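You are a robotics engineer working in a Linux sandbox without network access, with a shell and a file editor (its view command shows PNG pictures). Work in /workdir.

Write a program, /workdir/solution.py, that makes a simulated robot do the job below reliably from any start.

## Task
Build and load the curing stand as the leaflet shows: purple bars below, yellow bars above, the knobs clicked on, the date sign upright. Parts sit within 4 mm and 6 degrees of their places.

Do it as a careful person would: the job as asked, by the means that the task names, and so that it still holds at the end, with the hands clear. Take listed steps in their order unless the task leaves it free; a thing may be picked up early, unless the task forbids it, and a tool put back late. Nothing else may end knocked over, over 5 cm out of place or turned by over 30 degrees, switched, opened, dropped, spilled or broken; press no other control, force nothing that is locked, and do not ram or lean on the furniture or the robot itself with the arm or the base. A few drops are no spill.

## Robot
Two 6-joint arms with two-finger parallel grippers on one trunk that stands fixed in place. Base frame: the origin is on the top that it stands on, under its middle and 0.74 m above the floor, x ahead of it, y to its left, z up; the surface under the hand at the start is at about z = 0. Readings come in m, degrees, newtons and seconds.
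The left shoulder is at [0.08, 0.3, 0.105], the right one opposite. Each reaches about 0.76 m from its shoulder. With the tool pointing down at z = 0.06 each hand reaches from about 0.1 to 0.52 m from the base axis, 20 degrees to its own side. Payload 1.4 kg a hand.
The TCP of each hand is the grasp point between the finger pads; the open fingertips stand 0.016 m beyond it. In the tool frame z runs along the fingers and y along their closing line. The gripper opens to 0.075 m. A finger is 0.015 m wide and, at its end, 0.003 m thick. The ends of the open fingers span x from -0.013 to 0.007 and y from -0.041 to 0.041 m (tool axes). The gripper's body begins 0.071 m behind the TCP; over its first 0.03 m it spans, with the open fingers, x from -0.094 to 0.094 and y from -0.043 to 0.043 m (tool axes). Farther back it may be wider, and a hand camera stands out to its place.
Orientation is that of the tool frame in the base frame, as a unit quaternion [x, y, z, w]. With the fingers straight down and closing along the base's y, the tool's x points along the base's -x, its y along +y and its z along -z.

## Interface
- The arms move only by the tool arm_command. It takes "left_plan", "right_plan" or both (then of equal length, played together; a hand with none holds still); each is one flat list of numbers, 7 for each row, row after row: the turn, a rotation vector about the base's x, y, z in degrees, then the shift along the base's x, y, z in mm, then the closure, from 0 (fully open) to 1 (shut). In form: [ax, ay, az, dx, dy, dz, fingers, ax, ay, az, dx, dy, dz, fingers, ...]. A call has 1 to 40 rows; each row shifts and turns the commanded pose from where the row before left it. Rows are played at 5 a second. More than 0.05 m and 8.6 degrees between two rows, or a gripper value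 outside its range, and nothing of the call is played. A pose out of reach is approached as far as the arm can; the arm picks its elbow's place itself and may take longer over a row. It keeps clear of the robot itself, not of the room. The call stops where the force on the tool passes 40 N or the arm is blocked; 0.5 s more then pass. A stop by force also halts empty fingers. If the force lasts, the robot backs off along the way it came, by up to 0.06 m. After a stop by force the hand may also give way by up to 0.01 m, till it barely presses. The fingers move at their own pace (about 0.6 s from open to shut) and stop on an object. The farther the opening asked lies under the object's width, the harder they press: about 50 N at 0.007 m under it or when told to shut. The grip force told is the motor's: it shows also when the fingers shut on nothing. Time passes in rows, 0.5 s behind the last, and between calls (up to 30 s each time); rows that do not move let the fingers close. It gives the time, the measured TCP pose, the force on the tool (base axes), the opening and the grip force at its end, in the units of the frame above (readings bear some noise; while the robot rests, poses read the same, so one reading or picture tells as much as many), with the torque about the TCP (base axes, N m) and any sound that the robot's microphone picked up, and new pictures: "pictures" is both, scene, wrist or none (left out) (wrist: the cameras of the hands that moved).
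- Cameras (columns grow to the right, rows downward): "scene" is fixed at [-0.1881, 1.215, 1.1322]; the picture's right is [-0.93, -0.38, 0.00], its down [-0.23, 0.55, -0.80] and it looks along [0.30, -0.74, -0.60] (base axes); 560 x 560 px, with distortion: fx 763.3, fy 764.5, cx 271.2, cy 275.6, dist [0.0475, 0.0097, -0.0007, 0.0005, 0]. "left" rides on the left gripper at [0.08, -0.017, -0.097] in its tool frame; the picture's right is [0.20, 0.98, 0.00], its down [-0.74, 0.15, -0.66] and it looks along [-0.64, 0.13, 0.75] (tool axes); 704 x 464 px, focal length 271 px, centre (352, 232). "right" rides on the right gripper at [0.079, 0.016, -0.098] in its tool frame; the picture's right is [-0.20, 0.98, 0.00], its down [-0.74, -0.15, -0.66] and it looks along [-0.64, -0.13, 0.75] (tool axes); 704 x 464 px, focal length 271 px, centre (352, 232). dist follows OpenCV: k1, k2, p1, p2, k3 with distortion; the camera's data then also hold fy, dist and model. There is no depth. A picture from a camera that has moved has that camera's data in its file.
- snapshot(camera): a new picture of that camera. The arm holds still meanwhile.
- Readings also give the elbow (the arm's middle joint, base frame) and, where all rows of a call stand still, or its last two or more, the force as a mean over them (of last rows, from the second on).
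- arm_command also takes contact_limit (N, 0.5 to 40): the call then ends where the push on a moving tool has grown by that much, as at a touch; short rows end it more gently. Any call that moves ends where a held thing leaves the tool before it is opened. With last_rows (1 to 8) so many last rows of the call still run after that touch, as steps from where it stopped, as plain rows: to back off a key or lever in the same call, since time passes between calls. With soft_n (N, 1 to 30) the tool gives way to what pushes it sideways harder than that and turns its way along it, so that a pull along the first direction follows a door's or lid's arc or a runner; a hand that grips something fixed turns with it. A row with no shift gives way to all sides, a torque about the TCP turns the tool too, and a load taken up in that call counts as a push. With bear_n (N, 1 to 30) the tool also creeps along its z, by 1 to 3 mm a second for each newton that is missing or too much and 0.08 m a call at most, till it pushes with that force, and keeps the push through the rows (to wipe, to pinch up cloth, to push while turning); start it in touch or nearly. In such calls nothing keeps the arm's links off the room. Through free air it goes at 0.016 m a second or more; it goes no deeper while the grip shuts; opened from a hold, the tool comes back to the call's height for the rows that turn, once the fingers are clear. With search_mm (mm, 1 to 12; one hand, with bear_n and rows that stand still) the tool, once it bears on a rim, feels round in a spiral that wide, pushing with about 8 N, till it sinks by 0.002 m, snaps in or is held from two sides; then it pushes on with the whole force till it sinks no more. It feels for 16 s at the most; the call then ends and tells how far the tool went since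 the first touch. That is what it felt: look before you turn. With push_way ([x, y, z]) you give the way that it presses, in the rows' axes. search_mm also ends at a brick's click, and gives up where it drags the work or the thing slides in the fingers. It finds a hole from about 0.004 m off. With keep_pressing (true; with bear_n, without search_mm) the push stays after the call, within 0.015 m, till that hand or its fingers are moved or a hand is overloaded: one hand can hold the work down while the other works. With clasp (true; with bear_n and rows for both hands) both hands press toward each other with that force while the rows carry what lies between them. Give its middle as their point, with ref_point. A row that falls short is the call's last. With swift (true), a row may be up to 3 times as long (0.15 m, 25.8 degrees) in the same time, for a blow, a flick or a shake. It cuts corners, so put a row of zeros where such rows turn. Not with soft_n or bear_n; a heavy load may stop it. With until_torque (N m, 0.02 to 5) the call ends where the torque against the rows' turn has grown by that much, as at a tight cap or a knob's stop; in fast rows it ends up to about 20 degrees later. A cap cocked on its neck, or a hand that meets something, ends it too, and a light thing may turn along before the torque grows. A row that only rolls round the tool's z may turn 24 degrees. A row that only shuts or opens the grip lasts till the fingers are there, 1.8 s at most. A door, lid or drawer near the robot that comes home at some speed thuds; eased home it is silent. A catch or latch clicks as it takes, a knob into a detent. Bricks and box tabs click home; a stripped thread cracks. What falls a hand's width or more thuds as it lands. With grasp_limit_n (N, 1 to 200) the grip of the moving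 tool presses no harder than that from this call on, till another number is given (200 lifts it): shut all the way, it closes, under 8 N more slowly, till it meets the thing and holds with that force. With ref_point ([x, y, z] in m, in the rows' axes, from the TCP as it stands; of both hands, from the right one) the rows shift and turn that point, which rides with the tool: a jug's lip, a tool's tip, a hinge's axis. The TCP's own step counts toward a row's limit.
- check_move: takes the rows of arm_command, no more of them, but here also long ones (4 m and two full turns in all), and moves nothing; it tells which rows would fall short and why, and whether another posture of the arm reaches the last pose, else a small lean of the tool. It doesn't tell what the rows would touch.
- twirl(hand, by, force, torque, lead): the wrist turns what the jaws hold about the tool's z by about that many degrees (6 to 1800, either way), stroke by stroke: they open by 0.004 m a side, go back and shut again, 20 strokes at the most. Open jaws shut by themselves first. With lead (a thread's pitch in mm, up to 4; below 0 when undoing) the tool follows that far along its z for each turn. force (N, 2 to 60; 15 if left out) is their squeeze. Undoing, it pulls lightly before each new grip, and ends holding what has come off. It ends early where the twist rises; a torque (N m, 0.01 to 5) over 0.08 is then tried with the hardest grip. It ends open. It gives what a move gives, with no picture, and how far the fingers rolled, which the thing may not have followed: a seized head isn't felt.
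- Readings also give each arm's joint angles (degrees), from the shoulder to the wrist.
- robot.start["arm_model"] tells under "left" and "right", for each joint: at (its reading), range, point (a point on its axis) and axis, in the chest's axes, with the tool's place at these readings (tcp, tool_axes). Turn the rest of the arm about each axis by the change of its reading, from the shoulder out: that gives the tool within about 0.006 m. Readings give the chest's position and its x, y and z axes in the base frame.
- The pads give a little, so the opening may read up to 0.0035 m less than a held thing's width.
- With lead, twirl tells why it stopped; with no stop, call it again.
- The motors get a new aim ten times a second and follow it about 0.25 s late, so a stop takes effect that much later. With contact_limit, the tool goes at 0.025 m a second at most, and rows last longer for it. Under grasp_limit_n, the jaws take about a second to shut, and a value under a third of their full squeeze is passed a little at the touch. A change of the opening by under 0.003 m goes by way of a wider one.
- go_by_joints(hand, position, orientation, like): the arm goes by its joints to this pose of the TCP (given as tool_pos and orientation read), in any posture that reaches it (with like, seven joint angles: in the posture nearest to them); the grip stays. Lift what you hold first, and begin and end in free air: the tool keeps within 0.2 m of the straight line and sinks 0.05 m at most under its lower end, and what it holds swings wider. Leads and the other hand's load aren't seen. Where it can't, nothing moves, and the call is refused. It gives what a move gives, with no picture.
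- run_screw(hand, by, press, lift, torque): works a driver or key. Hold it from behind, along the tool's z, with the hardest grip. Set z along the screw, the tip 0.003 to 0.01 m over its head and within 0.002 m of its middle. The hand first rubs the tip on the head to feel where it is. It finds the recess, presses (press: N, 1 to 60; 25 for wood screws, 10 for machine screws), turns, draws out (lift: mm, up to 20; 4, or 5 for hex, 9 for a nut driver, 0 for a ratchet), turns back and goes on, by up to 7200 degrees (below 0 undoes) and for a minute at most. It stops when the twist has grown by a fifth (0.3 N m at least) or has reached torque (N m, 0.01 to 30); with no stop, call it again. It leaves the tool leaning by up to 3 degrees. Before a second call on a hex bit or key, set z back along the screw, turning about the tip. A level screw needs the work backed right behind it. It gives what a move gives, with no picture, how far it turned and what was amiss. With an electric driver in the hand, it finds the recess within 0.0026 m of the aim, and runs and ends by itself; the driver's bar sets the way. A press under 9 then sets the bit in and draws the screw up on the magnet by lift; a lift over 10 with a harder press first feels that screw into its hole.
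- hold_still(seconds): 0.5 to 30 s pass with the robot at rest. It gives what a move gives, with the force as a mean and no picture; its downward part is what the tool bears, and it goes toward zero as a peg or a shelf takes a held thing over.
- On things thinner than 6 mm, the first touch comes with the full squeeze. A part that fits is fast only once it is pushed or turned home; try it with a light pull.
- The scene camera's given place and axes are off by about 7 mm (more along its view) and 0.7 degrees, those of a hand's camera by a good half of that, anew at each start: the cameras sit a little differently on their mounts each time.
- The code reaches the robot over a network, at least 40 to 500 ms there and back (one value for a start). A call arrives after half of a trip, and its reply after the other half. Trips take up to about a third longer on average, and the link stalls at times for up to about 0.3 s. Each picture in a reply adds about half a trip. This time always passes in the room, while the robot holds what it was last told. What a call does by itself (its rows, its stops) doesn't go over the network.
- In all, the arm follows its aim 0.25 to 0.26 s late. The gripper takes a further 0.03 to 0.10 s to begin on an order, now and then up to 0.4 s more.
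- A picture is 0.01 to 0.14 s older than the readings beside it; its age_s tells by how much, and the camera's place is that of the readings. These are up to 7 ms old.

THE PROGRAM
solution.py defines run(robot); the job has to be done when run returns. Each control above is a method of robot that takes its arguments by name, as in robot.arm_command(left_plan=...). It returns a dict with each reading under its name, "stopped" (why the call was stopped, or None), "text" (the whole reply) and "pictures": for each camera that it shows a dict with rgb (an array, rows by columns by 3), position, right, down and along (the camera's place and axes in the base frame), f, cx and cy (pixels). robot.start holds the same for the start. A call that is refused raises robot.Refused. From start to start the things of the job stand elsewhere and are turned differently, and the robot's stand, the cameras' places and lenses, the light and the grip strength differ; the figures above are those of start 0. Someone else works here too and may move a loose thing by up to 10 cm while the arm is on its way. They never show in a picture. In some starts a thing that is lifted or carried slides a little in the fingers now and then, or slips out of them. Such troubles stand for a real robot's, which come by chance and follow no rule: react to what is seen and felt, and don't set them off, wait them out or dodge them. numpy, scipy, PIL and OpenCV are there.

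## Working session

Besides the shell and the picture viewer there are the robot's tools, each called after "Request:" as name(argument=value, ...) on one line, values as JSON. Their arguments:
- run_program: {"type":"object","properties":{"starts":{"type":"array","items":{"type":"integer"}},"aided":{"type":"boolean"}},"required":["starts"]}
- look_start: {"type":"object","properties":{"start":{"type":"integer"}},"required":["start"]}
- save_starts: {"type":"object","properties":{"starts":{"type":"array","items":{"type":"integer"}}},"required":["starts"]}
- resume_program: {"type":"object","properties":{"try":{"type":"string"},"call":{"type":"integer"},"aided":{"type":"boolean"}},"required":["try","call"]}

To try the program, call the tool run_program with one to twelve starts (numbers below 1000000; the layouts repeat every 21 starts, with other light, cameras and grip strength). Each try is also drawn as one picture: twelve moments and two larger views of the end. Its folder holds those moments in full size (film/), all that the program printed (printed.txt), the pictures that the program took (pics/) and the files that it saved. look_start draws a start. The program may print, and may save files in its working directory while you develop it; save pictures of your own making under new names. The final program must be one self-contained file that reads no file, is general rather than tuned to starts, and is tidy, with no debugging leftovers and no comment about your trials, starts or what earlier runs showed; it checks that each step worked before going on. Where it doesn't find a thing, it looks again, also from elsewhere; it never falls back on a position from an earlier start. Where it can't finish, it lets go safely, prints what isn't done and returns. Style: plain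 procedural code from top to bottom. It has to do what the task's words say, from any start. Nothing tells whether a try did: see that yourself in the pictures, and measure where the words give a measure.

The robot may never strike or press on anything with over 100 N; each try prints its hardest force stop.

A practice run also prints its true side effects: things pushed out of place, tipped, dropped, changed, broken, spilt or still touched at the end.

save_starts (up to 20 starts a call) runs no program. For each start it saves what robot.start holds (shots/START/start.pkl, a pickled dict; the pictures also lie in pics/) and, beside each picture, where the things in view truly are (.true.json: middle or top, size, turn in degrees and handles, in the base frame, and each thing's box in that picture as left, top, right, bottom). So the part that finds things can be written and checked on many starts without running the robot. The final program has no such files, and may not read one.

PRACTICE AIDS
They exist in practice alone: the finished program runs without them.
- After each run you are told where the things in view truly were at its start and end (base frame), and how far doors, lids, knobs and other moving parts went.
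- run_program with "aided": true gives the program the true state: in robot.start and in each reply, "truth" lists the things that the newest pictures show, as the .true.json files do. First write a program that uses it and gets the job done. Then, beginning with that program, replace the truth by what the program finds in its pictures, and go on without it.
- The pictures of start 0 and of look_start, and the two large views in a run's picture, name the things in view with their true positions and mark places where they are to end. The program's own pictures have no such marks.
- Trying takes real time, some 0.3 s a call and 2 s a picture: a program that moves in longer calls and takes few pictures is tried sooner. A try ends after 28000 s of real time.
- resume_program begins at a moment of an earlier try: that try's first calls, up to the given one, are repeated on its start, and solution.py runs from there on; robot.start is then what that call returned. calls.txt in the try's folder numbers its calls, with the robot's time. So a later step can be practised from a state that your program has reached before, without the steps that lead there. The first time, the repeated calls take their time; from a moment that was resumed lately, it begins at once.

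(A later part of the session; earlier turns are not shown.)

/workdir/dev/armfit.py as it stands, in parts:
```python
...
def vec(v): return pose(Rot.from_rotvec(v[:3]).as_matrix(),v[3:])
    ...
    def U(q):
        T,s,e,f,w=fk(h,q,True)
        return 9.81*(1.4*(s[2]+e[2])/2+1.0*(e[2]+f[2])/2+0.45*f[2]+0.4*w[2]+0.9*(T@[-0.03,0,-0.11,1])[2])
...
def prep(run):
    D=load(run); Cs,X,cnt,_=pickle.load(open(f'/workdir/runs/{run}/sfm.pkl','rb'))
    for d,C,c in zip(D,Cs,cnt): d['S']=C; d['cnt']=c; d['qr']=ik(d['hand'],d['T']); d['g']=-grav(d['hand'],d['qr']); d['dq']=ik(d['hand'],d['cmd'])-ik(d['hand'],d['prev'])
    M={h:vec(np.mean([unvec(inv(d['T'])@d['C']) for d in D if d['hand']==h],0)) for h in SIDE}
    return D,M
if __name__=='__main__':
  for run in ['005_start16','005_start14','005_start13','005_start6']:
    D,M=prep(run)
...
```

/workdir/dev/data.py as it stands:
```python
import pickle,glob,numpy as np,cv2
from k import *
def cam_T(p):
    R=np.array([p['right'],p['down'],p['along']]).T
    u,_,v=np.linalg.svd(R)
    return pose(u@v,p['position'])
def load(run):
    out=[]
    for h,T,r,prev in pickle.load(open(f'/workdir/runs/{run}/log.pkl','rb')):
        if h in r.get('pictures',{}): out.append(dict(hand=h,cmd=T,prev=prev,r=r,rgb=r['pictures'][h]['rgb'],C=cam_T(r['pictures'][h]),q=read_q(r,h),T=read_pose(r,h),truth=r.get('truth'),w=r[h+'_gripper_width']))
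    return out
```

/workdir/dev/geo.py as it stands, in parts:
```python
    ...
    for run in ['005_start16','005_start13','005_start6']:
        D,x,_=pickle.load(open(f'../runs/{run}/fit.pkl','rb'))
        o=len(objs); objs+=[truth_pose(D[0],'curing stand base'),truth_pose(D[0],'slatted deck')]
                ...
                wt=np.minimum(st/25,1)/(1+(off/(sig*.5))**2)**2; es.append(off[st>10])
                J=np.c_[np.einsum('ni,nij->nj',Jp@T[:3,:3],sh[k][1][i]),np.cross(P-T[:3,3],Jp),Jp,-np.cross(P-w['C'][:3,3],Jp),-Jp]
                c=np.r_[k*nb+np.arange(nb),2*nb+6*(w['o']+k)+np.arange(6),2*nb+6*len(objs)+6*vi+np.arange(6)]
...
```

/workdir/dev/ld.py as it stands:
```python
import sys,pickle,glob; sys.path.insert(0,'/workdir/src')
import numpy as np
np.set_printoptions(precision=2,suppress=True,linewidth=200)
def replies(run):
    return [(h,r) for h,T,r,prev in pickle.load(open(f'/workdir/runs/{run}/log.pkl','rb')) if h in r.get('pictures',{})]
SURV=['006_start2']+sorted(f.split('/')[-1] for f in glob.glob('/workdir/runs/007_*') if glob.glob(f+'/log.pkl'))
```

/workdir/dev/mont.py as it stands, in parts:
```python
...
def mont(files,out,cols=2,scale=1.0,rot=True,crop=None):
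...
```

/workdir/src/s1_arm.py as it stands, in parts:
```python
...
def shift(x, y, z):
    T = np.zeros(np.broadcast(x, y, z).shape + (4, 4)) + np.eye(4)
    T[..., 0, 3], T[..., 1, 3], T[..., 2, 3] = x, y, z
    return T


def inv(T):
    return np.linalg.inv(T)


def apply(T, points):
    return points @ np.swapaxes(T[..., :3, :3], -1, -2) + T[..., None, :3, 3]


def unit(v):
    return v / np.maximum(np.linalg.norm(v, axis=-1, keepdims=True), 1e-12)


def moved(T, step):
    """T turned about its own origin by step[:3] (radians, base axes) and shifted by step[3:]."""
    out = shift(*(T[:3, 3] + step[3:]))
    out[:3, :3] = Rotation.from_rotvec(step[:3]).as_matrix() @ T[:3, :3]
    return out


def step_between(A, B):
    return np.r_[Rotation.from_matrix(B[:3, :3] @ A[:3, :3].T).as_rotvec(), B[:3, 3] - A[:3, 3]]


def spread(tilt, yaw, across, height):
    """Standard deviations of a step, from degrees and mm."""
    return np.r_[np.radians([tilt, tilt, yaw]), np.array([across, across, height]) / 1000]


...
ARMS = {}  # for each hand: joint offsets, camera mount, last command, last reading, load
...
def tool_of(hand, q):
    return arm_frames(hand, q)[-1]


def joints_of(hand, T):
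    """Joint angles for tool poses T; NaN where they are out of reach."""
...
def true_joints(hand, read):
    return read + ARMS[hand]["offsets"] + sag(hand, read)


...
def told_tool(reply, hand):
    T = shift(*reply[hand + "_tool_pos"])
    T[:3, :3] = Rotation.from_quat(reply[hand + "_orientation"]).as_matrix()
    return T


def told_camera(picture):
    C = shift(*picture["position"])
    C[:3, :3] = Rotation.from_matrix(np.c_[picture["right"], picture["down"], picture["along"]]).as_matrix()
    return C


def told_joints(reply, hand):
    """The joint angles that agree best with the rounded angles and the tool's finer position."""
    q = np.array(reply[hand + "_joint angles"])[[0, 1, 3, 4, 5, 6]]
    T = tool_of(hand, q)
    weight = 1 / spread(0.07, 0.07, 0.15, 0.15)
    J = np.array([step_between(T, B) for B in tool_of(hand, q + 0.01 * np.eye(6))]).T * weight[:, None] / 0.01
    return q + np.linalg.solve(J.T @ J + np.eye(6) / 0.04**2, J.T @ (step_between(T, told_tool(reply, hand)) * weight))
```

```bash
cd /workdir/src && python - <<'E'
s=open('s1_arm.py').read()
open('s1_arm.py','w').write(s[:s.index('\n\ndef told_joints')])
E
cat > s2_shapes.py <<'E'
from s1_arm import *


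# ---------------------------------------------------------------- shapes

def box(x0, x1, y0, y1, z0, z1):
    return np.array([[x, y, z] for x in (x0, x1) for y in (y0, y1) for z in (z0, z1)], float)


def lathe(*profile, sides=20):
    """Corners of a round solid about z, from pairs of radius and height."""
    angles = np.arange(sides) * 2 * np.pi / sides
    return np.array([[r * np.cos(a), r * np.sin(a), z] for r, z in profile for a in angles])


def make_shape(solids, holes=(), gap=2.5):
    """Faces, bounding boxes and points along the edges of convex solids with round holes."""
    planes, edges = [], []
    for k, corners in enumerate(solids):
        hull = ConvexHull(corners)
        planes.append(np.unique(hull.equations.round(6), axis=0) * [1, 1, 1, 0.001])
        for f, triangle in enumerate(hull.simplices):
            for m, g in enumerate(hull.neighbors[f]):
                normals = hull.equations[[f, g], :3]
                if f < g and normals[0] @ normals[1] < 0.9995:
                    a, b = corners[np.delete(triangle, m)]
                    count = max(1, int(np.linalg.norm(b - a) / gap))
                    for t in (np.arange(count) + 0.5) / count:
                        edges.append(np.r_[(a + t * (b - a)) / 1000, unit(b - a), normals.ravel(), k])
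    edges = np.array(edges)
    for k, faces in enumerate(planes):
        heights = edges[:, :3] @ faces[:, :3].T + faces[:, 3]
        parallel = np.maximum(edges[:, 6:9] @ faces[:, :3].T, edges[:, 9:12] @ faces[:, :3].T) > 0.999
        flush = (heights.max(1) < 1e-5) & (parallel & (heights > -1e-5)).any(1)
        edges = edges[(edges[:, 12] == k) | ~(flush | (heights.max(1) < -1e-5))]
    for x, y, z, r in holes:
        rim = [np.r_[([x, y, z] + r * p) / 1000, -p[1], p[0], 0, 0, 0, 1, 0, 0, 1, -1] for p in lathe((1, 0))]
        edges = np.vstack([edges, rim])
    low, high = np.array([[c.min(0), c.max(0)] for c in solids]).transpose(1, 0, 2) / 1000
    return dict(solids=[c / 1000 for c in solids], planes=planes, middles=(low + high) / 2, halves=(high - low) / 2,
                points=edges[:, :3], tangents=edges[:, 3:6], normals=edges[:, 6:12].reshape(-1, 2, 3),
                sharp=((edges[:, 6:9] * edges[:, 9:12]).sum(1) < 0.8) | (edges[:, 12] < 0))


def finger_solids(side):
    corners = [[7, 0, 15], [7, 2, 15], [-5, 0, 15], [-5, 2, 15], [7, 0, -55], [7, 22.5, -52], [7, 23.5, -63],
               [7, 4, -63], [-55, 0, -55], [-55, 23.5, -63]]
    return [np.array(corners, float) * [1, side, 1]]


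SHAPES = {
    "finger": make_shape(finger_solids(1)),
    "thumb": make_shape(finger_solids(-1)),
    "palm": make_shape([box(-94, 8, -62, 62, -100, -62)]),
}
E
cat > s3_see.py <<'E'
from s2_shapes import *


# ---------------------------------------------------------------- pictures and edge fits

def ramp(x, start, end):
    return np.clip((x - start) / (end - start), 0, 1)


def project(view, points):
    c = (points - view["C"][:3, 3]) @ view["C"][:3, :3]
    return c[..., :2] / np.maximum(c[..., 2:], 1e-3) * view["f"] + view["centre"]


def in_frame(view, uv, border=0):
    return ((uv >= border) & (uv <= np.array(view["open"].shape[::-1]) - 1 - border)).all(-1)


def rays(view, uv):
    return unit(np.concatenate([(uv - view["centre"]) / view["f"], np.ones(uv.shape[:-1] + (1,))], -1)) @ view["C"][:3, :3].T


def silhouette(view, things, grow=0):
    mask = np.zeros(view["open"].shape, np.uint8)
    for thing in things:
        for corners in SHAPES[thing["kind"]]["solids"]:
            points = apply(thing["T"], corners)
            if ((points - view["C"][:3, 3]) @ view["C"][:3, 2]).min() > 0.005:
                cv2.fillConvexPoly(mask, cv2.convexHull(project(view, points).round().astype(np.int32)), 1)
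    return cv2.dilate(mask, np.ones((2 * grow + 1,) * 2, np.uint8)) > 0


def hand_parts(view):
    half = view["width"] / 2
    return [dict(kind=kind, T=view["tool"] @ shift(0, y, 0)) for kind, y in (("finger", half), ("thumb", -half), ("palm", 0))]


def place_view(view):
    """Works out where the hand and its camera were, by the present calibration."""
    view["tool"] = tool_of(view["hand"], true_joints(view["hand"], view["read"]))
    view["C"] = view["tool"] @ ARMS[view["hand"]]["mount"]


def make_view(reply, hand):
    """A hand's picture with the table's tint taken out, and how like each material its pixels are."""
    picture = reply["pictures"][hand]
    image = cv2.GaussianBlur(picture["rgb"].astype(np.float32), (0, 0), 0.6)
    view = dict(hand=hand, read=joints_of(hand, told_tool(reply, hand)), width=reply[hand + "_gripper_width"],
                f=picture["f"], centre=np.array([picture["cx"], picture["cy"]]) - 0.5, open=image[..., 0] >= 0)
    place_view(view)
    view["open"] = ~silhouette(view, hand_parts(view), 7)
    way = rays(view, np.dstack(np.meshgrid(np.arange(image.shape[1]), np.arange(image.shape[0]))))
    ground = view["C"][:2, 3] + way[..., :2] * view["C"][2, 3] / np.maximum(-way[..., 2:], 1e-3)
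    soft = cv2.GaussianBlur(image, (0, 0), 0.7)
    log = np.log(soft + 8)
    warmth, green = log[..., 0] - log[..., 2], log[..., 1] - (log[..., 0] + log[..., 2]) / 2
    grey = view["open"] & (np.abs(warmth - 0.1) < 0.35) & (np.abs(green) < 0.07) & (soft[..., 1] > 35) & (soft.max(2) < 235)
    table = grey & (np.abs(ground - [0.27, 0.05]) < [0.27, 0.65]).all(-1)
    table = table if table.sum() > 500 else grey
    tint, level = np.ones(3, np.float32), 120.0
    if table.any():
        table &= warmth <= np.percentile(warmth[table], 60)
        tint, level = np.median(soft[table] / soft[table][:, 1:2], axis=0), float(np.median(soft[table][:, 1]))
    R, G, B = cv2.split(soft / tint)
    chroma, hue = (R - B) / (0.5 * level + 0.5 * R), (G - B) / np.maximum(R - B, 4)
    warm = ramp(chroma, 0.14, 0.30) * ramp(hue, 0.30, 0.42)
    purple = ramp((np.minimum(R, 0.7 * B + 0.3 * R) - G) / (R + 25), 0.01, 0.045) * ramp(chroma, 0.55, 0.4)
    red = ramp(chroma, 0.2, 0.45) * ramp(hue, 0.33, 0.22) * ramp((R - G) / (R + 10), 0.25, 0.4)
    plain = 1 - np.maximum(np.maximum(warm, purple), ramp(np.abs(chroma), 0.14, 0.30))
    view["image"] = image / tint
    view["like"] = dict(warm=warm, purple=purple, red=red, yellow=warm * ramp(hue, 0.64, 0.74),
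                        dark=plain * ramp(G / level, 0.75, 0.45),
                        table=plain * ramp(G / level, 1.55, 1.35) * ramp(G / level, 0.25, 0.4))
    return view


def hidden(eye, points, thing, grow):
    """Which of the points lie behind the thing, grown by so much, as seen from the eye."""
    shape, back = SHAPES[thing["kind"]], inv(thing["T"])
    eye = back[:3, :3] @ eye + back[:3, 3]
    sight = apply(back, points) - eye
    toward = shape["middles"] - eye
    near = (toward**2).sum(1) - (unit(sight) @ toward.T) ** 2 < (np.linalg.norm(shape["halves"], axis=1) + 0.003) ** 2
    out = np.zeros(len(points), bool)
    for k in np.nonzero(near.any(0))[0]:
        faces, i = shape["planes"][k], np.nonzero(near[:, k] & ~out)[0]
        rate = sight[i] @ faces[:, :3].T
        t = (grow - faces[:, :3] @ eye - faces[:, 3]) / np.where(np.abs(rate) < 1e-12, 1e-12, rate)
        out[i] = np.where(rate < 0, t, 0).max(1) < np.where(rate >= 0, t, 1).min(1)
    return out


def seen_edges(view, thing, others):
    """The thing's edge points in the picture, their outward normals, and how a step shifts them."""
    shape, T, C = SHAPES[thing["kind"]], thing["T"], view["C"]
    facing = np.einsum("nkj,nj->nk", shape["normals"], (inv(T) @ C[:, 3])[:3] - shape["points"]) > 0
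    i = np.nonzero((facing[:, 0] != facing[:, 1]) | (shape["sharp"] & facing[:, 0]))[0]
    points = apply(T, shape["points"][i])
    ok = in_frame(view, project(view, points), 4) & ((points - C[:3, 3]) @ C[:3, 2] > 0.02)
    ok[ok] = ~hidden(C[:3, 3], points[ok], thing, -0.0002)
    for other in others:
        if other is not thing and ok.any():
            ok[ok] = ~hidden(C[:3, 3], points[ok], other, 0.0008)
    i, points = i[ok], points[ok]
    uv = project(view, points)
    along = unit(project(view, points + 1e-4 * shape["tangents"][i] @ T[:3, :3].T) - uv)
    normal = along[:, ::-1] * [-1, 1]
    outward = project(view, points + 1e-4 * shape["normals"][i].sum(1) @ T[:3, :3].T) - uv
    normal *= np.where((outward * normal).sum(1) < 0, -1, 1)[:, None]
    c = (points - C[:3, 3]) @ C[:3, :3]
    slide = np.c_[normal, -(normal * c[:, :2]).sum(1) / c[:, 2]] * (view["f"] / c[:, 2:]) @ C[:3, :3].T
    return dict(index=i, uv=uv, normal=normal, outline=facing[i, 0] != facing[i, 1],
                J=np.c_[np.cross(points - T[:3, 3], slide), slide])


def across(image, edges, reach):
    """The image's values along each edge point's normal, in steps of half a pixel."""
    steps = np.arange(-reach - 1, reach + 1.1, 0.5)[:, None]
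    normal, total = edges["normal"][:, None], 0
    for aside in (-1, 0, 1):
        xy = (edges["uv"][:, None] + steps * normal + aside * normal[..., ::-1] * [-1, 1]).astype(np.float32)
        total = total + cv2.remap(image, xy, None, cv2.INTER_CUBIC, borderMode=cv2.BORDER_REPLICATE) / 3
    return total


def edge_strength(view, edges, reach):
    colours = across(view["image"], edges, reach)
    return np.linalg.norm(colours[:, 2:] - colours[:, :-2], axis=2)[:, 1:-1]


def edge_offsets(view, edges, sigma):
    """How far along its normal the nearest strong edge lies from each point, and its weight."""
    reach = int(2.5 * sigma + 2)
    G = edge_strength(view, edges, reach)
    steps = np.arange(-reach + 0.5, reach, 0.5)
    peaks = (G[:, 1:-1] >= G[:, :-2]) & (G[:, 1:-1] > G[:, 2:])
    score = peaks * np.sqrt(G[:, 1:-1]) * np.exp(-0.5 * (steps / sigma) ** 2)
    n, j = np.arange(len(G)), score.argmax(1)
    before, top, after = G[n, j], G[n, j + 1], G[n, j + 2]
    offset = steps[j] + peaks[n, j] * 0.25 * (before - after) / np.minimum(before - 2 * top + after, -1e-6)
    return offset, peaks[n, j] * ramp(top, 2, 14) / (1 + (offset / (0.6 * sigma)) ** 2) ** 2
E
cd ../dev; cat >> ld.py <<'E'
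import cv2
def init(R):
    import s1_arm as a
    for hand in a.SIDE:
        r=[r for h,r in R if h==hand][0]
        a.ARMS[hand]=dict(offsets=np.zeros(6),mount=a.inv(a.told_tool(r,hand))@a.told_camera(r['pictures'][hand]))
def draw(v,things,others=None,scale=2,crop=None,extra=()):
    import s3_see as s
    im=cv2.resize(np.clip(v['image'],0,255).astype(np.uint8)[:,:,::-1],None,fx=scale,fy=scale,interpolation=cv2.INTER_CUBIC); U=[]
    for t in things:
        uv=s.seen_edges(v,t,others if others is not None else list(things)+s.hand_parts(v))['uv']; U.append(uv)
        for p in uv: cv2.circle(im,tuple((((p+.5)*scale-.5)*16).astype(int)),10,(255,0,0) if t['kind'] not in('purple',) else (0,255,0),-1,cv2.LINE_AA,4)
    if crop=='auto':
        a=np.vstack(U); crop=np.r_[np.maximum(a.min(0)-14,0),a.max(0)+14] if len(a) else [0,0,50,50]
    if crop is not None:
        c=(np.array(crop)*scale).astype(int); im=im[c[1]:c[3],c[0]:c[2]]
    return im
def show(ims,cols=2,scale=1):
    from mont import mont
    mont(ims,'/workdir/tmp/m.png',cols,scale)
E
python - <<'E'
from ld import *
from s3_see import *
from scipy.spatial.transform import Rotation as Rot
import armfit,time
R=replies('005_start16'); init(R)
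D,x,_=pickle.load(open('../runs/005_start16/fit.pkl','rb')); _,M=armfit.prep('005_start16')
ims=[]
for h,k in(('left',7),('right',31)):
    ARMS[h]['mount']=M[h]@armfit.vec(x[k:k+6])
    for op in (1,0):
        r=[r for g,r in R if g==h and (r[h+'_gripper_width']>.05)==op][0]
        t=time.time(); v=make_view(r,h); print(time.time()-t,v['width'])
        ims.append(draw(v,hand_parts(v)[:2],scale=1.7,crop=[90,140,620,464]))
show(ims)
E
```

```text
0.12056851387023926 0.075
0.07247090339660645 0.0
0.06320047378540039 0.075
0.05922985076904297 0.0
```

View /workdir/tmp/m.png

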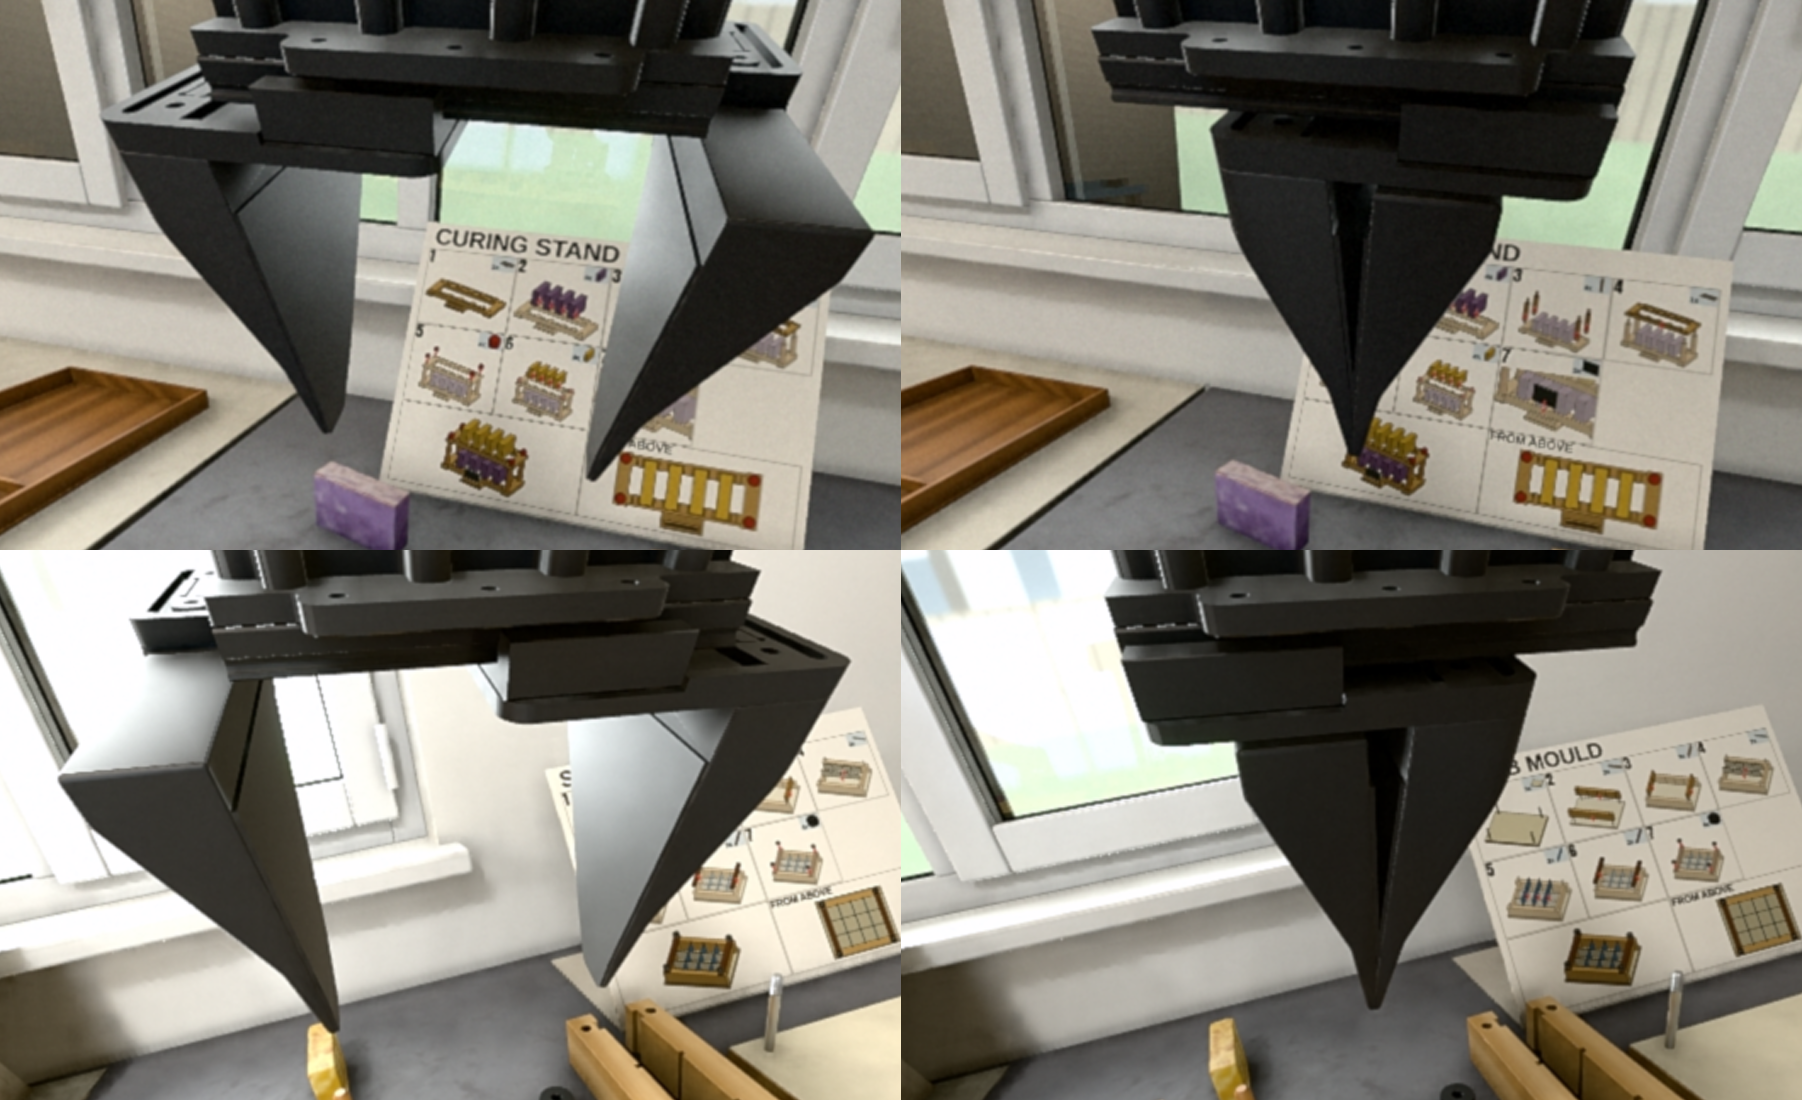

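```bash
cd /workdir/dev; cat > pj.py <<'E'
from ld import *
from s3_see import *
from scipy.spatial import cKDTree
def param_shape(kind,fn,v,free):
    sh=make_shape(*fn(v)); SHAPES[kind]=sh; J=[]
    for k in free:
        p=make_shape(*fn(dict(v,**{k:v[k]+1e-3})))['points']
        d=(p[cKDTree(p).query(sh['points'])[1]]-sh['points'])*1e3
        d[np.linalg.norm(d,axis=1)>0.005]=0; J.append(d)
    return np.stack(J,2)
E
cat > fing.py <<'E'
from pj import *
import armfit
V=dict(z0=15,z1=8,z2=-7,z3=-52,z4=-63,b0=-2,b1=-12,b2=-26,b3=-60,o0=1.5,o1=3,o2=5.5,o3=22.5,o4=23.5,i0=0,i3=2.5,f0=7,f3=7)
def fn(v,side):
    z=[v['z%d'%k] for k in range(5)]; 
    b=[v['b0'],v['b1'],v['b2'],v['b3'],v['b3']]
    sec=[box(b[k],v['f0']+(v['f3']-v['f0'])*(15-z[k])/67,side*(v['i0']+(v['i3']-v['i0'])*(15-z[k])/67),side*v['o%d'%k],z[k],z[k])[::2] for k in range(5)]
    return [np.vstack(sec[k:k+2]) for k in range(4)],
G=[]
for run in ['005_start16','005_start13','005_start6','005_start14']+SURV:
    R=replies(run); init(R); tight=run in('005_start16','005_start13','005_start6')
    if tight: D,x,_=pickle.load(open(f'../runs/{run}/fit.pkl','rb')); _,M=armfit.prep(run)
    for h,k in(('left',7),('right',31)):
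        M0=M[h]@armfit.vec(x[k:k+6]) if tight else ARMS[h]['mount']
        vs=[]
        for op in (1,0):
            for r in [r for g,r in R if g==h and (r[h+'_gripper_width']>.05)==op][:3]:
                v=make_view(r,h); del v['like']; v['tool']=np.eye(4); vs.append(v)
        G.append(dict(run=run,h=h,M0=M0,M=M0.copy(),vs=vs,tight=tight,given=ARMS[h]['mount']))
free=list(V); n=len(free)
for it,sig in enumerate([3,3,2,2,1.5,1.5]+[14,10,10,7,7,5,5,4,3,3,2,2,1.5,1.5,1,1,1,1,1,1]):
    PJ={k:param_shape(k,lambda v:fn(v,s),V,free) for k,s in(('finger',1),('thumb',-1))}
    N=n+6*len(G); H=np.zeros((N,N)); g=np.zeros(N); es=[]
    for gi,gr in enumerate(G):
        c=np.r_[np.arange(n),n+6*gi+np.arange(6)]
        if gr['tight'] and sig>3: sg=2
        else: sg=sig
        for v in gr['vs'] if (gr['tight'] or it>=6) else []:
            v['C']=gr['M']; P=hand_parts(v)
            for t in P[:2]:
                e=seen_edges(v,t,P[:2]); pts=SHAPES[t['kind']]['points'][e['index']]
                ok=e['outline']&(pts[:,2]>-0.06)&((pts[:,0]>0.003)|(pts[:,2]>-0.035))&((v['width']>.05)|((pts[:,0]>0.003)&(np.abs(pts[:,1])>0.001+(0.015-pts[:,2])*.06)))
                e={k:a[ok] for k,a in e.items()}; pts=pts[ok]
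                off,w=edge_offsets(v,e,sg); es.append(off[w>.1]); v['uv'+t['kind']]=e['uv']
                sl=e['J'][:,3:]; J=np.c_[np.einsum('ni,nij->nj',sl,PJ[t['kind']][e['index']])*(gr['tight'] or it>18),-np.cross(apply(t['T'],pts)-gr['M'][:3,3],sl),-sl]
                H[np.ix_(c,c)]+=J.T@(J*w[:,None])/sg**2; g[c]+=J.T@(w*off)/sg**2
        pw=1/(spread(.15,.15,.5,.7) if gr['tight'] else spread(.5,.5,3,3))**2*10
        H[c[n:],c[n:]]+=pw; g[c[n:]]-=pw*step_between(gr['M0'],gr['M'])
    H[np.arange(n),np.arange(n)]+=3
    st=np.linalg.solve(H,g)
    for j,k in enumerate(free): V[k]+=st[j]
    for gi,gr in enumerate(G): gr['M']=moved(gr['M'],st[n+6*gi:][:6])
    print(np.median(np.abs(np.concatenate(es))).round(2),end=' ')
print({k:round(float(v),1) for k,v in V.items()})
for gr in G:
    d=step_between(gr['M0'],gr['M']); print(gr['run'],gr['h'][0],np.degrees(d[:3]),d[3:]*1000,'along',(step_between(gr['given'],gr['M'])[3:]@gr['M'][:3,:3]*1000))
pickle.dump({(gr['run'],gr['h']):gr['M'] for gr in G},open('../tmp/mounts.pkl','wb'))
ims=[]
for gr in (G[8],G[11]):
    for v in (gr['vs'][0],gr['vs'][-1]): P=hand_parts(v)[:2]; ims.append(draw(v,P,P,1.6,[90,140,620,400]))
show(ims)
E
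python fing.py
```

```text
0.85 0.62 0.5 0.45 0.37 0.32 2.94 1.77 1.35 1.08 0.95 0.77 0.65 0.59 0.51 0.48 0.42 0.37 0.32 0.29 0.23 0.21 0.19 0.19 0.19 0.18 {'z0': 12.5, 'z1': 4.8, 'z2': -13.7, 'z3': -55.3, 'z4': -62.5, 'b0': -1.8, 'b1': -10.7, 'b2': -26.6, 'b3': -60.1, 'o0': 1.7, 'o1': 3.1, 'o2': 6.4, 'o3': 23.7, 'o4': 20.0, 'i0': -1.3, 'i3': 1.2, 'f0': 7.9, 'f3': 8.1}
005_start16 l [ 0.03  0.04 -0.03] [ 0.21 -0.08  0.36] along [ 0.79 -0.83  1.86]
005_start16 r [ 0.06 -0.    0.03] [ 0.15 -0.41 -0.38] along [ 4.03 -1.33  4.84]
005_start13 l [-0.04  0.05 -0.02] [0.25 0.43 0.27] along [ 0.74 -2.37  6.15]
005_start13 r [ 0.03 -0.04 -0.02] [-0.15 -0.22 -0.43] along [-0.81 -1.99  1.66]
005_start6 l [-0.04 -0.07  0.02] [-0.35  0.29 -0.78] along [ 0.58 -0.35 11.57]
005_start6 r [ 0.02 -0.03  0.04] [-0.18 -0.29 -0.11] along [-1.01 -2.44 -0.35]
005_start14 l [0.   0.04 0.  ] [0.82 0.13 0.13] along [ 0.3  -0.67 -0.41]
005_start14 r [-0.04  0.06  0.09] [ 2.73  0.45 -1.73] along [-0.11 -0.95 -3.12]
006_start2 l [-0.04 -0.14  0.25] [-6.32  0.96 -0.97] along [-0.32  5.44  3.47]
006_start2 r [ 0.02  0.04 -0.13] [-4.39  2.03  1.49] along [2.87 1.96 3.67]
007_start21 l [ 0.11 -0.02  0.02] [ 1.06 -0.76  1.53] along [-0.53 -1.9   0.37]
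007_start21 r [-0.01 -0.13  0.42] [ 2.16 -0.21  0.18] along [-0.66 -1.67 -1.23]
007_start22 l [-0.18  0.09  0.22] [ 3.4  -1.69  0.25] along [-0.98 -2.93 -2.22]
007_start22 r [0.11 0.05 0.08] [ 3.72 -3.73 -2.05] along [-4.42 -0.84 -3.42]
007_start24 l [-0.03  0.13 -0.12] [-1.1   2.78  5.35] along [ 2.49 -2.26  5.12]
007_start24 r [ 0.2  -0.01 -0.1 ] [-0.53  0.98  1.4 ] along [ 1.07 -0.67  1.26]
007_start25 l [ 0.07 -0.02 -0.08] [-0.74  1.83 -0.22] along [1.63 0.98 0.55]
007_start25 r [-0.15  0.09  0.24] [-0.2   0.06 -1.94] along [ 0.1   1.41 -1.35]
007_start26 l [0.24 0.16 0.1 ] [-1.96 -1.84  4.21] along [-2.18 -1.59  4.2 ]
007_start26 r [ 0.01  0.05 -0.  ] [ 0.62  0.55 -0.36] along [ 0.41 -0.31 -0.74]
007_start29 l [-0.03  0.05 -0.06] [0.97 0.86 1.46] along [ 1.03 -1.54  0.59]
007_start29 r [0.23 0.04 0.01] [4.74 0.55 2.34] along [-0.4  -5.12 -1.36]
007_start32 l [ 0.03  0.12 -0.04] [-0.7   2.9   3.72] along [ 2.7  -1.47  3.65]
007_start32 r [-0.17  0.16 -0.03] [-1.6   3.26  5.51] along [ 3.5  -2.92  4.77]
```

View /workdir/tmp/m.png

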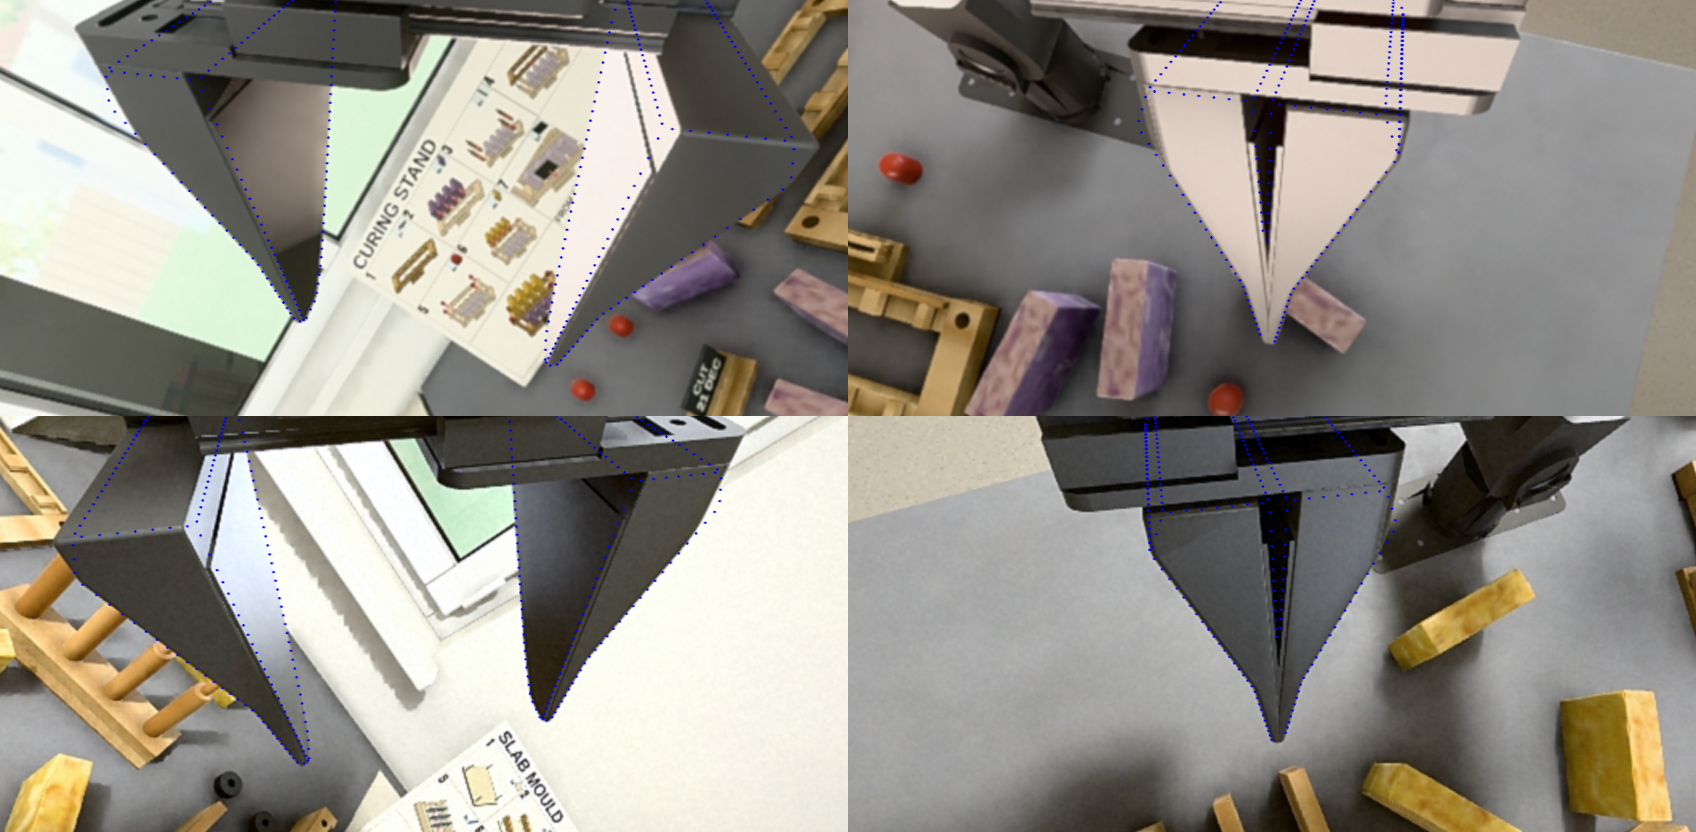

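```bash
cd /workdir/dev; sed -i 's/z3=-52,z4=-63/z3=-50,z4=-62/; s/(pts\[:,2\]>-0.06)/(pts[:,2]>-0.045)/; s/^free=list(V); n=len(free)/free=[k for k in V if k not in("z3","z4","o4","f0","f3")]; n=len(free)/; s/v=make_view(r,h); del/v=make_view(r,h); v["width"]=0.075*op; del/' fing.py; python fing.py | awk 'NR<8 || NR%3==0'
```

```text
0.92 0.61 0.48 0.42 0.36 0.33 2.81 1.73 1.33 1.04 0.9 0.75 0.65 0.58 0.5 0.49 0.44 0.39 0.35 0.32 0.25 0.22 0.21 0.21 0.21 0.21 {'z0': 13.2, 'z1': 6.0, 'z2': -12.9, 'z3': -50.0, 'z4': -62.0, 'b0': -2.6, 'b1': -11.4, 'b2': -27.9, 'b3': -58.2, 'o0': 1.8, 'o1': 3.1, 'o2': 6.5, 'o3': 22.0, 'o4': 23.5, 'i0': -1.1, 'i3': 1.6, 'f0': 7.0, 'f3': 7.0}
005_start16 l [ 0.03 -0.    0.  ] [-0.08 -0.08  0.23] along [ 0.72 -0.53  1.95]
005_start16 r [ 0.05 -0.02  0.02] [-0.12 -0.27 -0.21] along [ 4.23 -1.27  5.12]
005_start13 l [-0.04  0.   -0.01] [-0.11  0.2   0.24] along [ 0.44 -2.13  6.33]
005_start13 r [ 0.02 -0.06 -0.01] [-0.37 -0.1  -0.37] along [-0.65 -1.88  1.83]
005_start6 l [-0.03 -0.1   0.01] [-0.64  0.2  -0.72] along [ 0.43 -0.19 11.79]
005_start6 r [ 0.01 -0.03  0.01] [-0.23 -0.12 -0.16] along [-0.83 -2.4  -0.38]
005_start14 r [-0.03  0.05 -0.11] [ 3.12  0.54 -2.42] along [-0.09 -0.8  -3.9 ]
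007_start21 l [-0.06  0.1  -0.09] [-0.29 -0.04  1.2 ] along [-0.1  -0.58  1.09]
007_start22 r [0.12 0.06 0.08] [ 2.91 -3.69 -1.56] along [-4.22 -0.58 -2.54]
007_start25 l [-0.   -0.05 -0.03] [-1.06  1.57 -0.17] along [1.32 1.14 0.76]
007_start26 r [-0.02  0.01 -0.03] [ 0.2   0.57 -0.15] along [ 0.51 -0.14 -0.32]
007_start32 l [-0.02  0.09 -0.08] [-1.21  2.65  3.92] along [ 2.35 -1.26  4.1 ]
```

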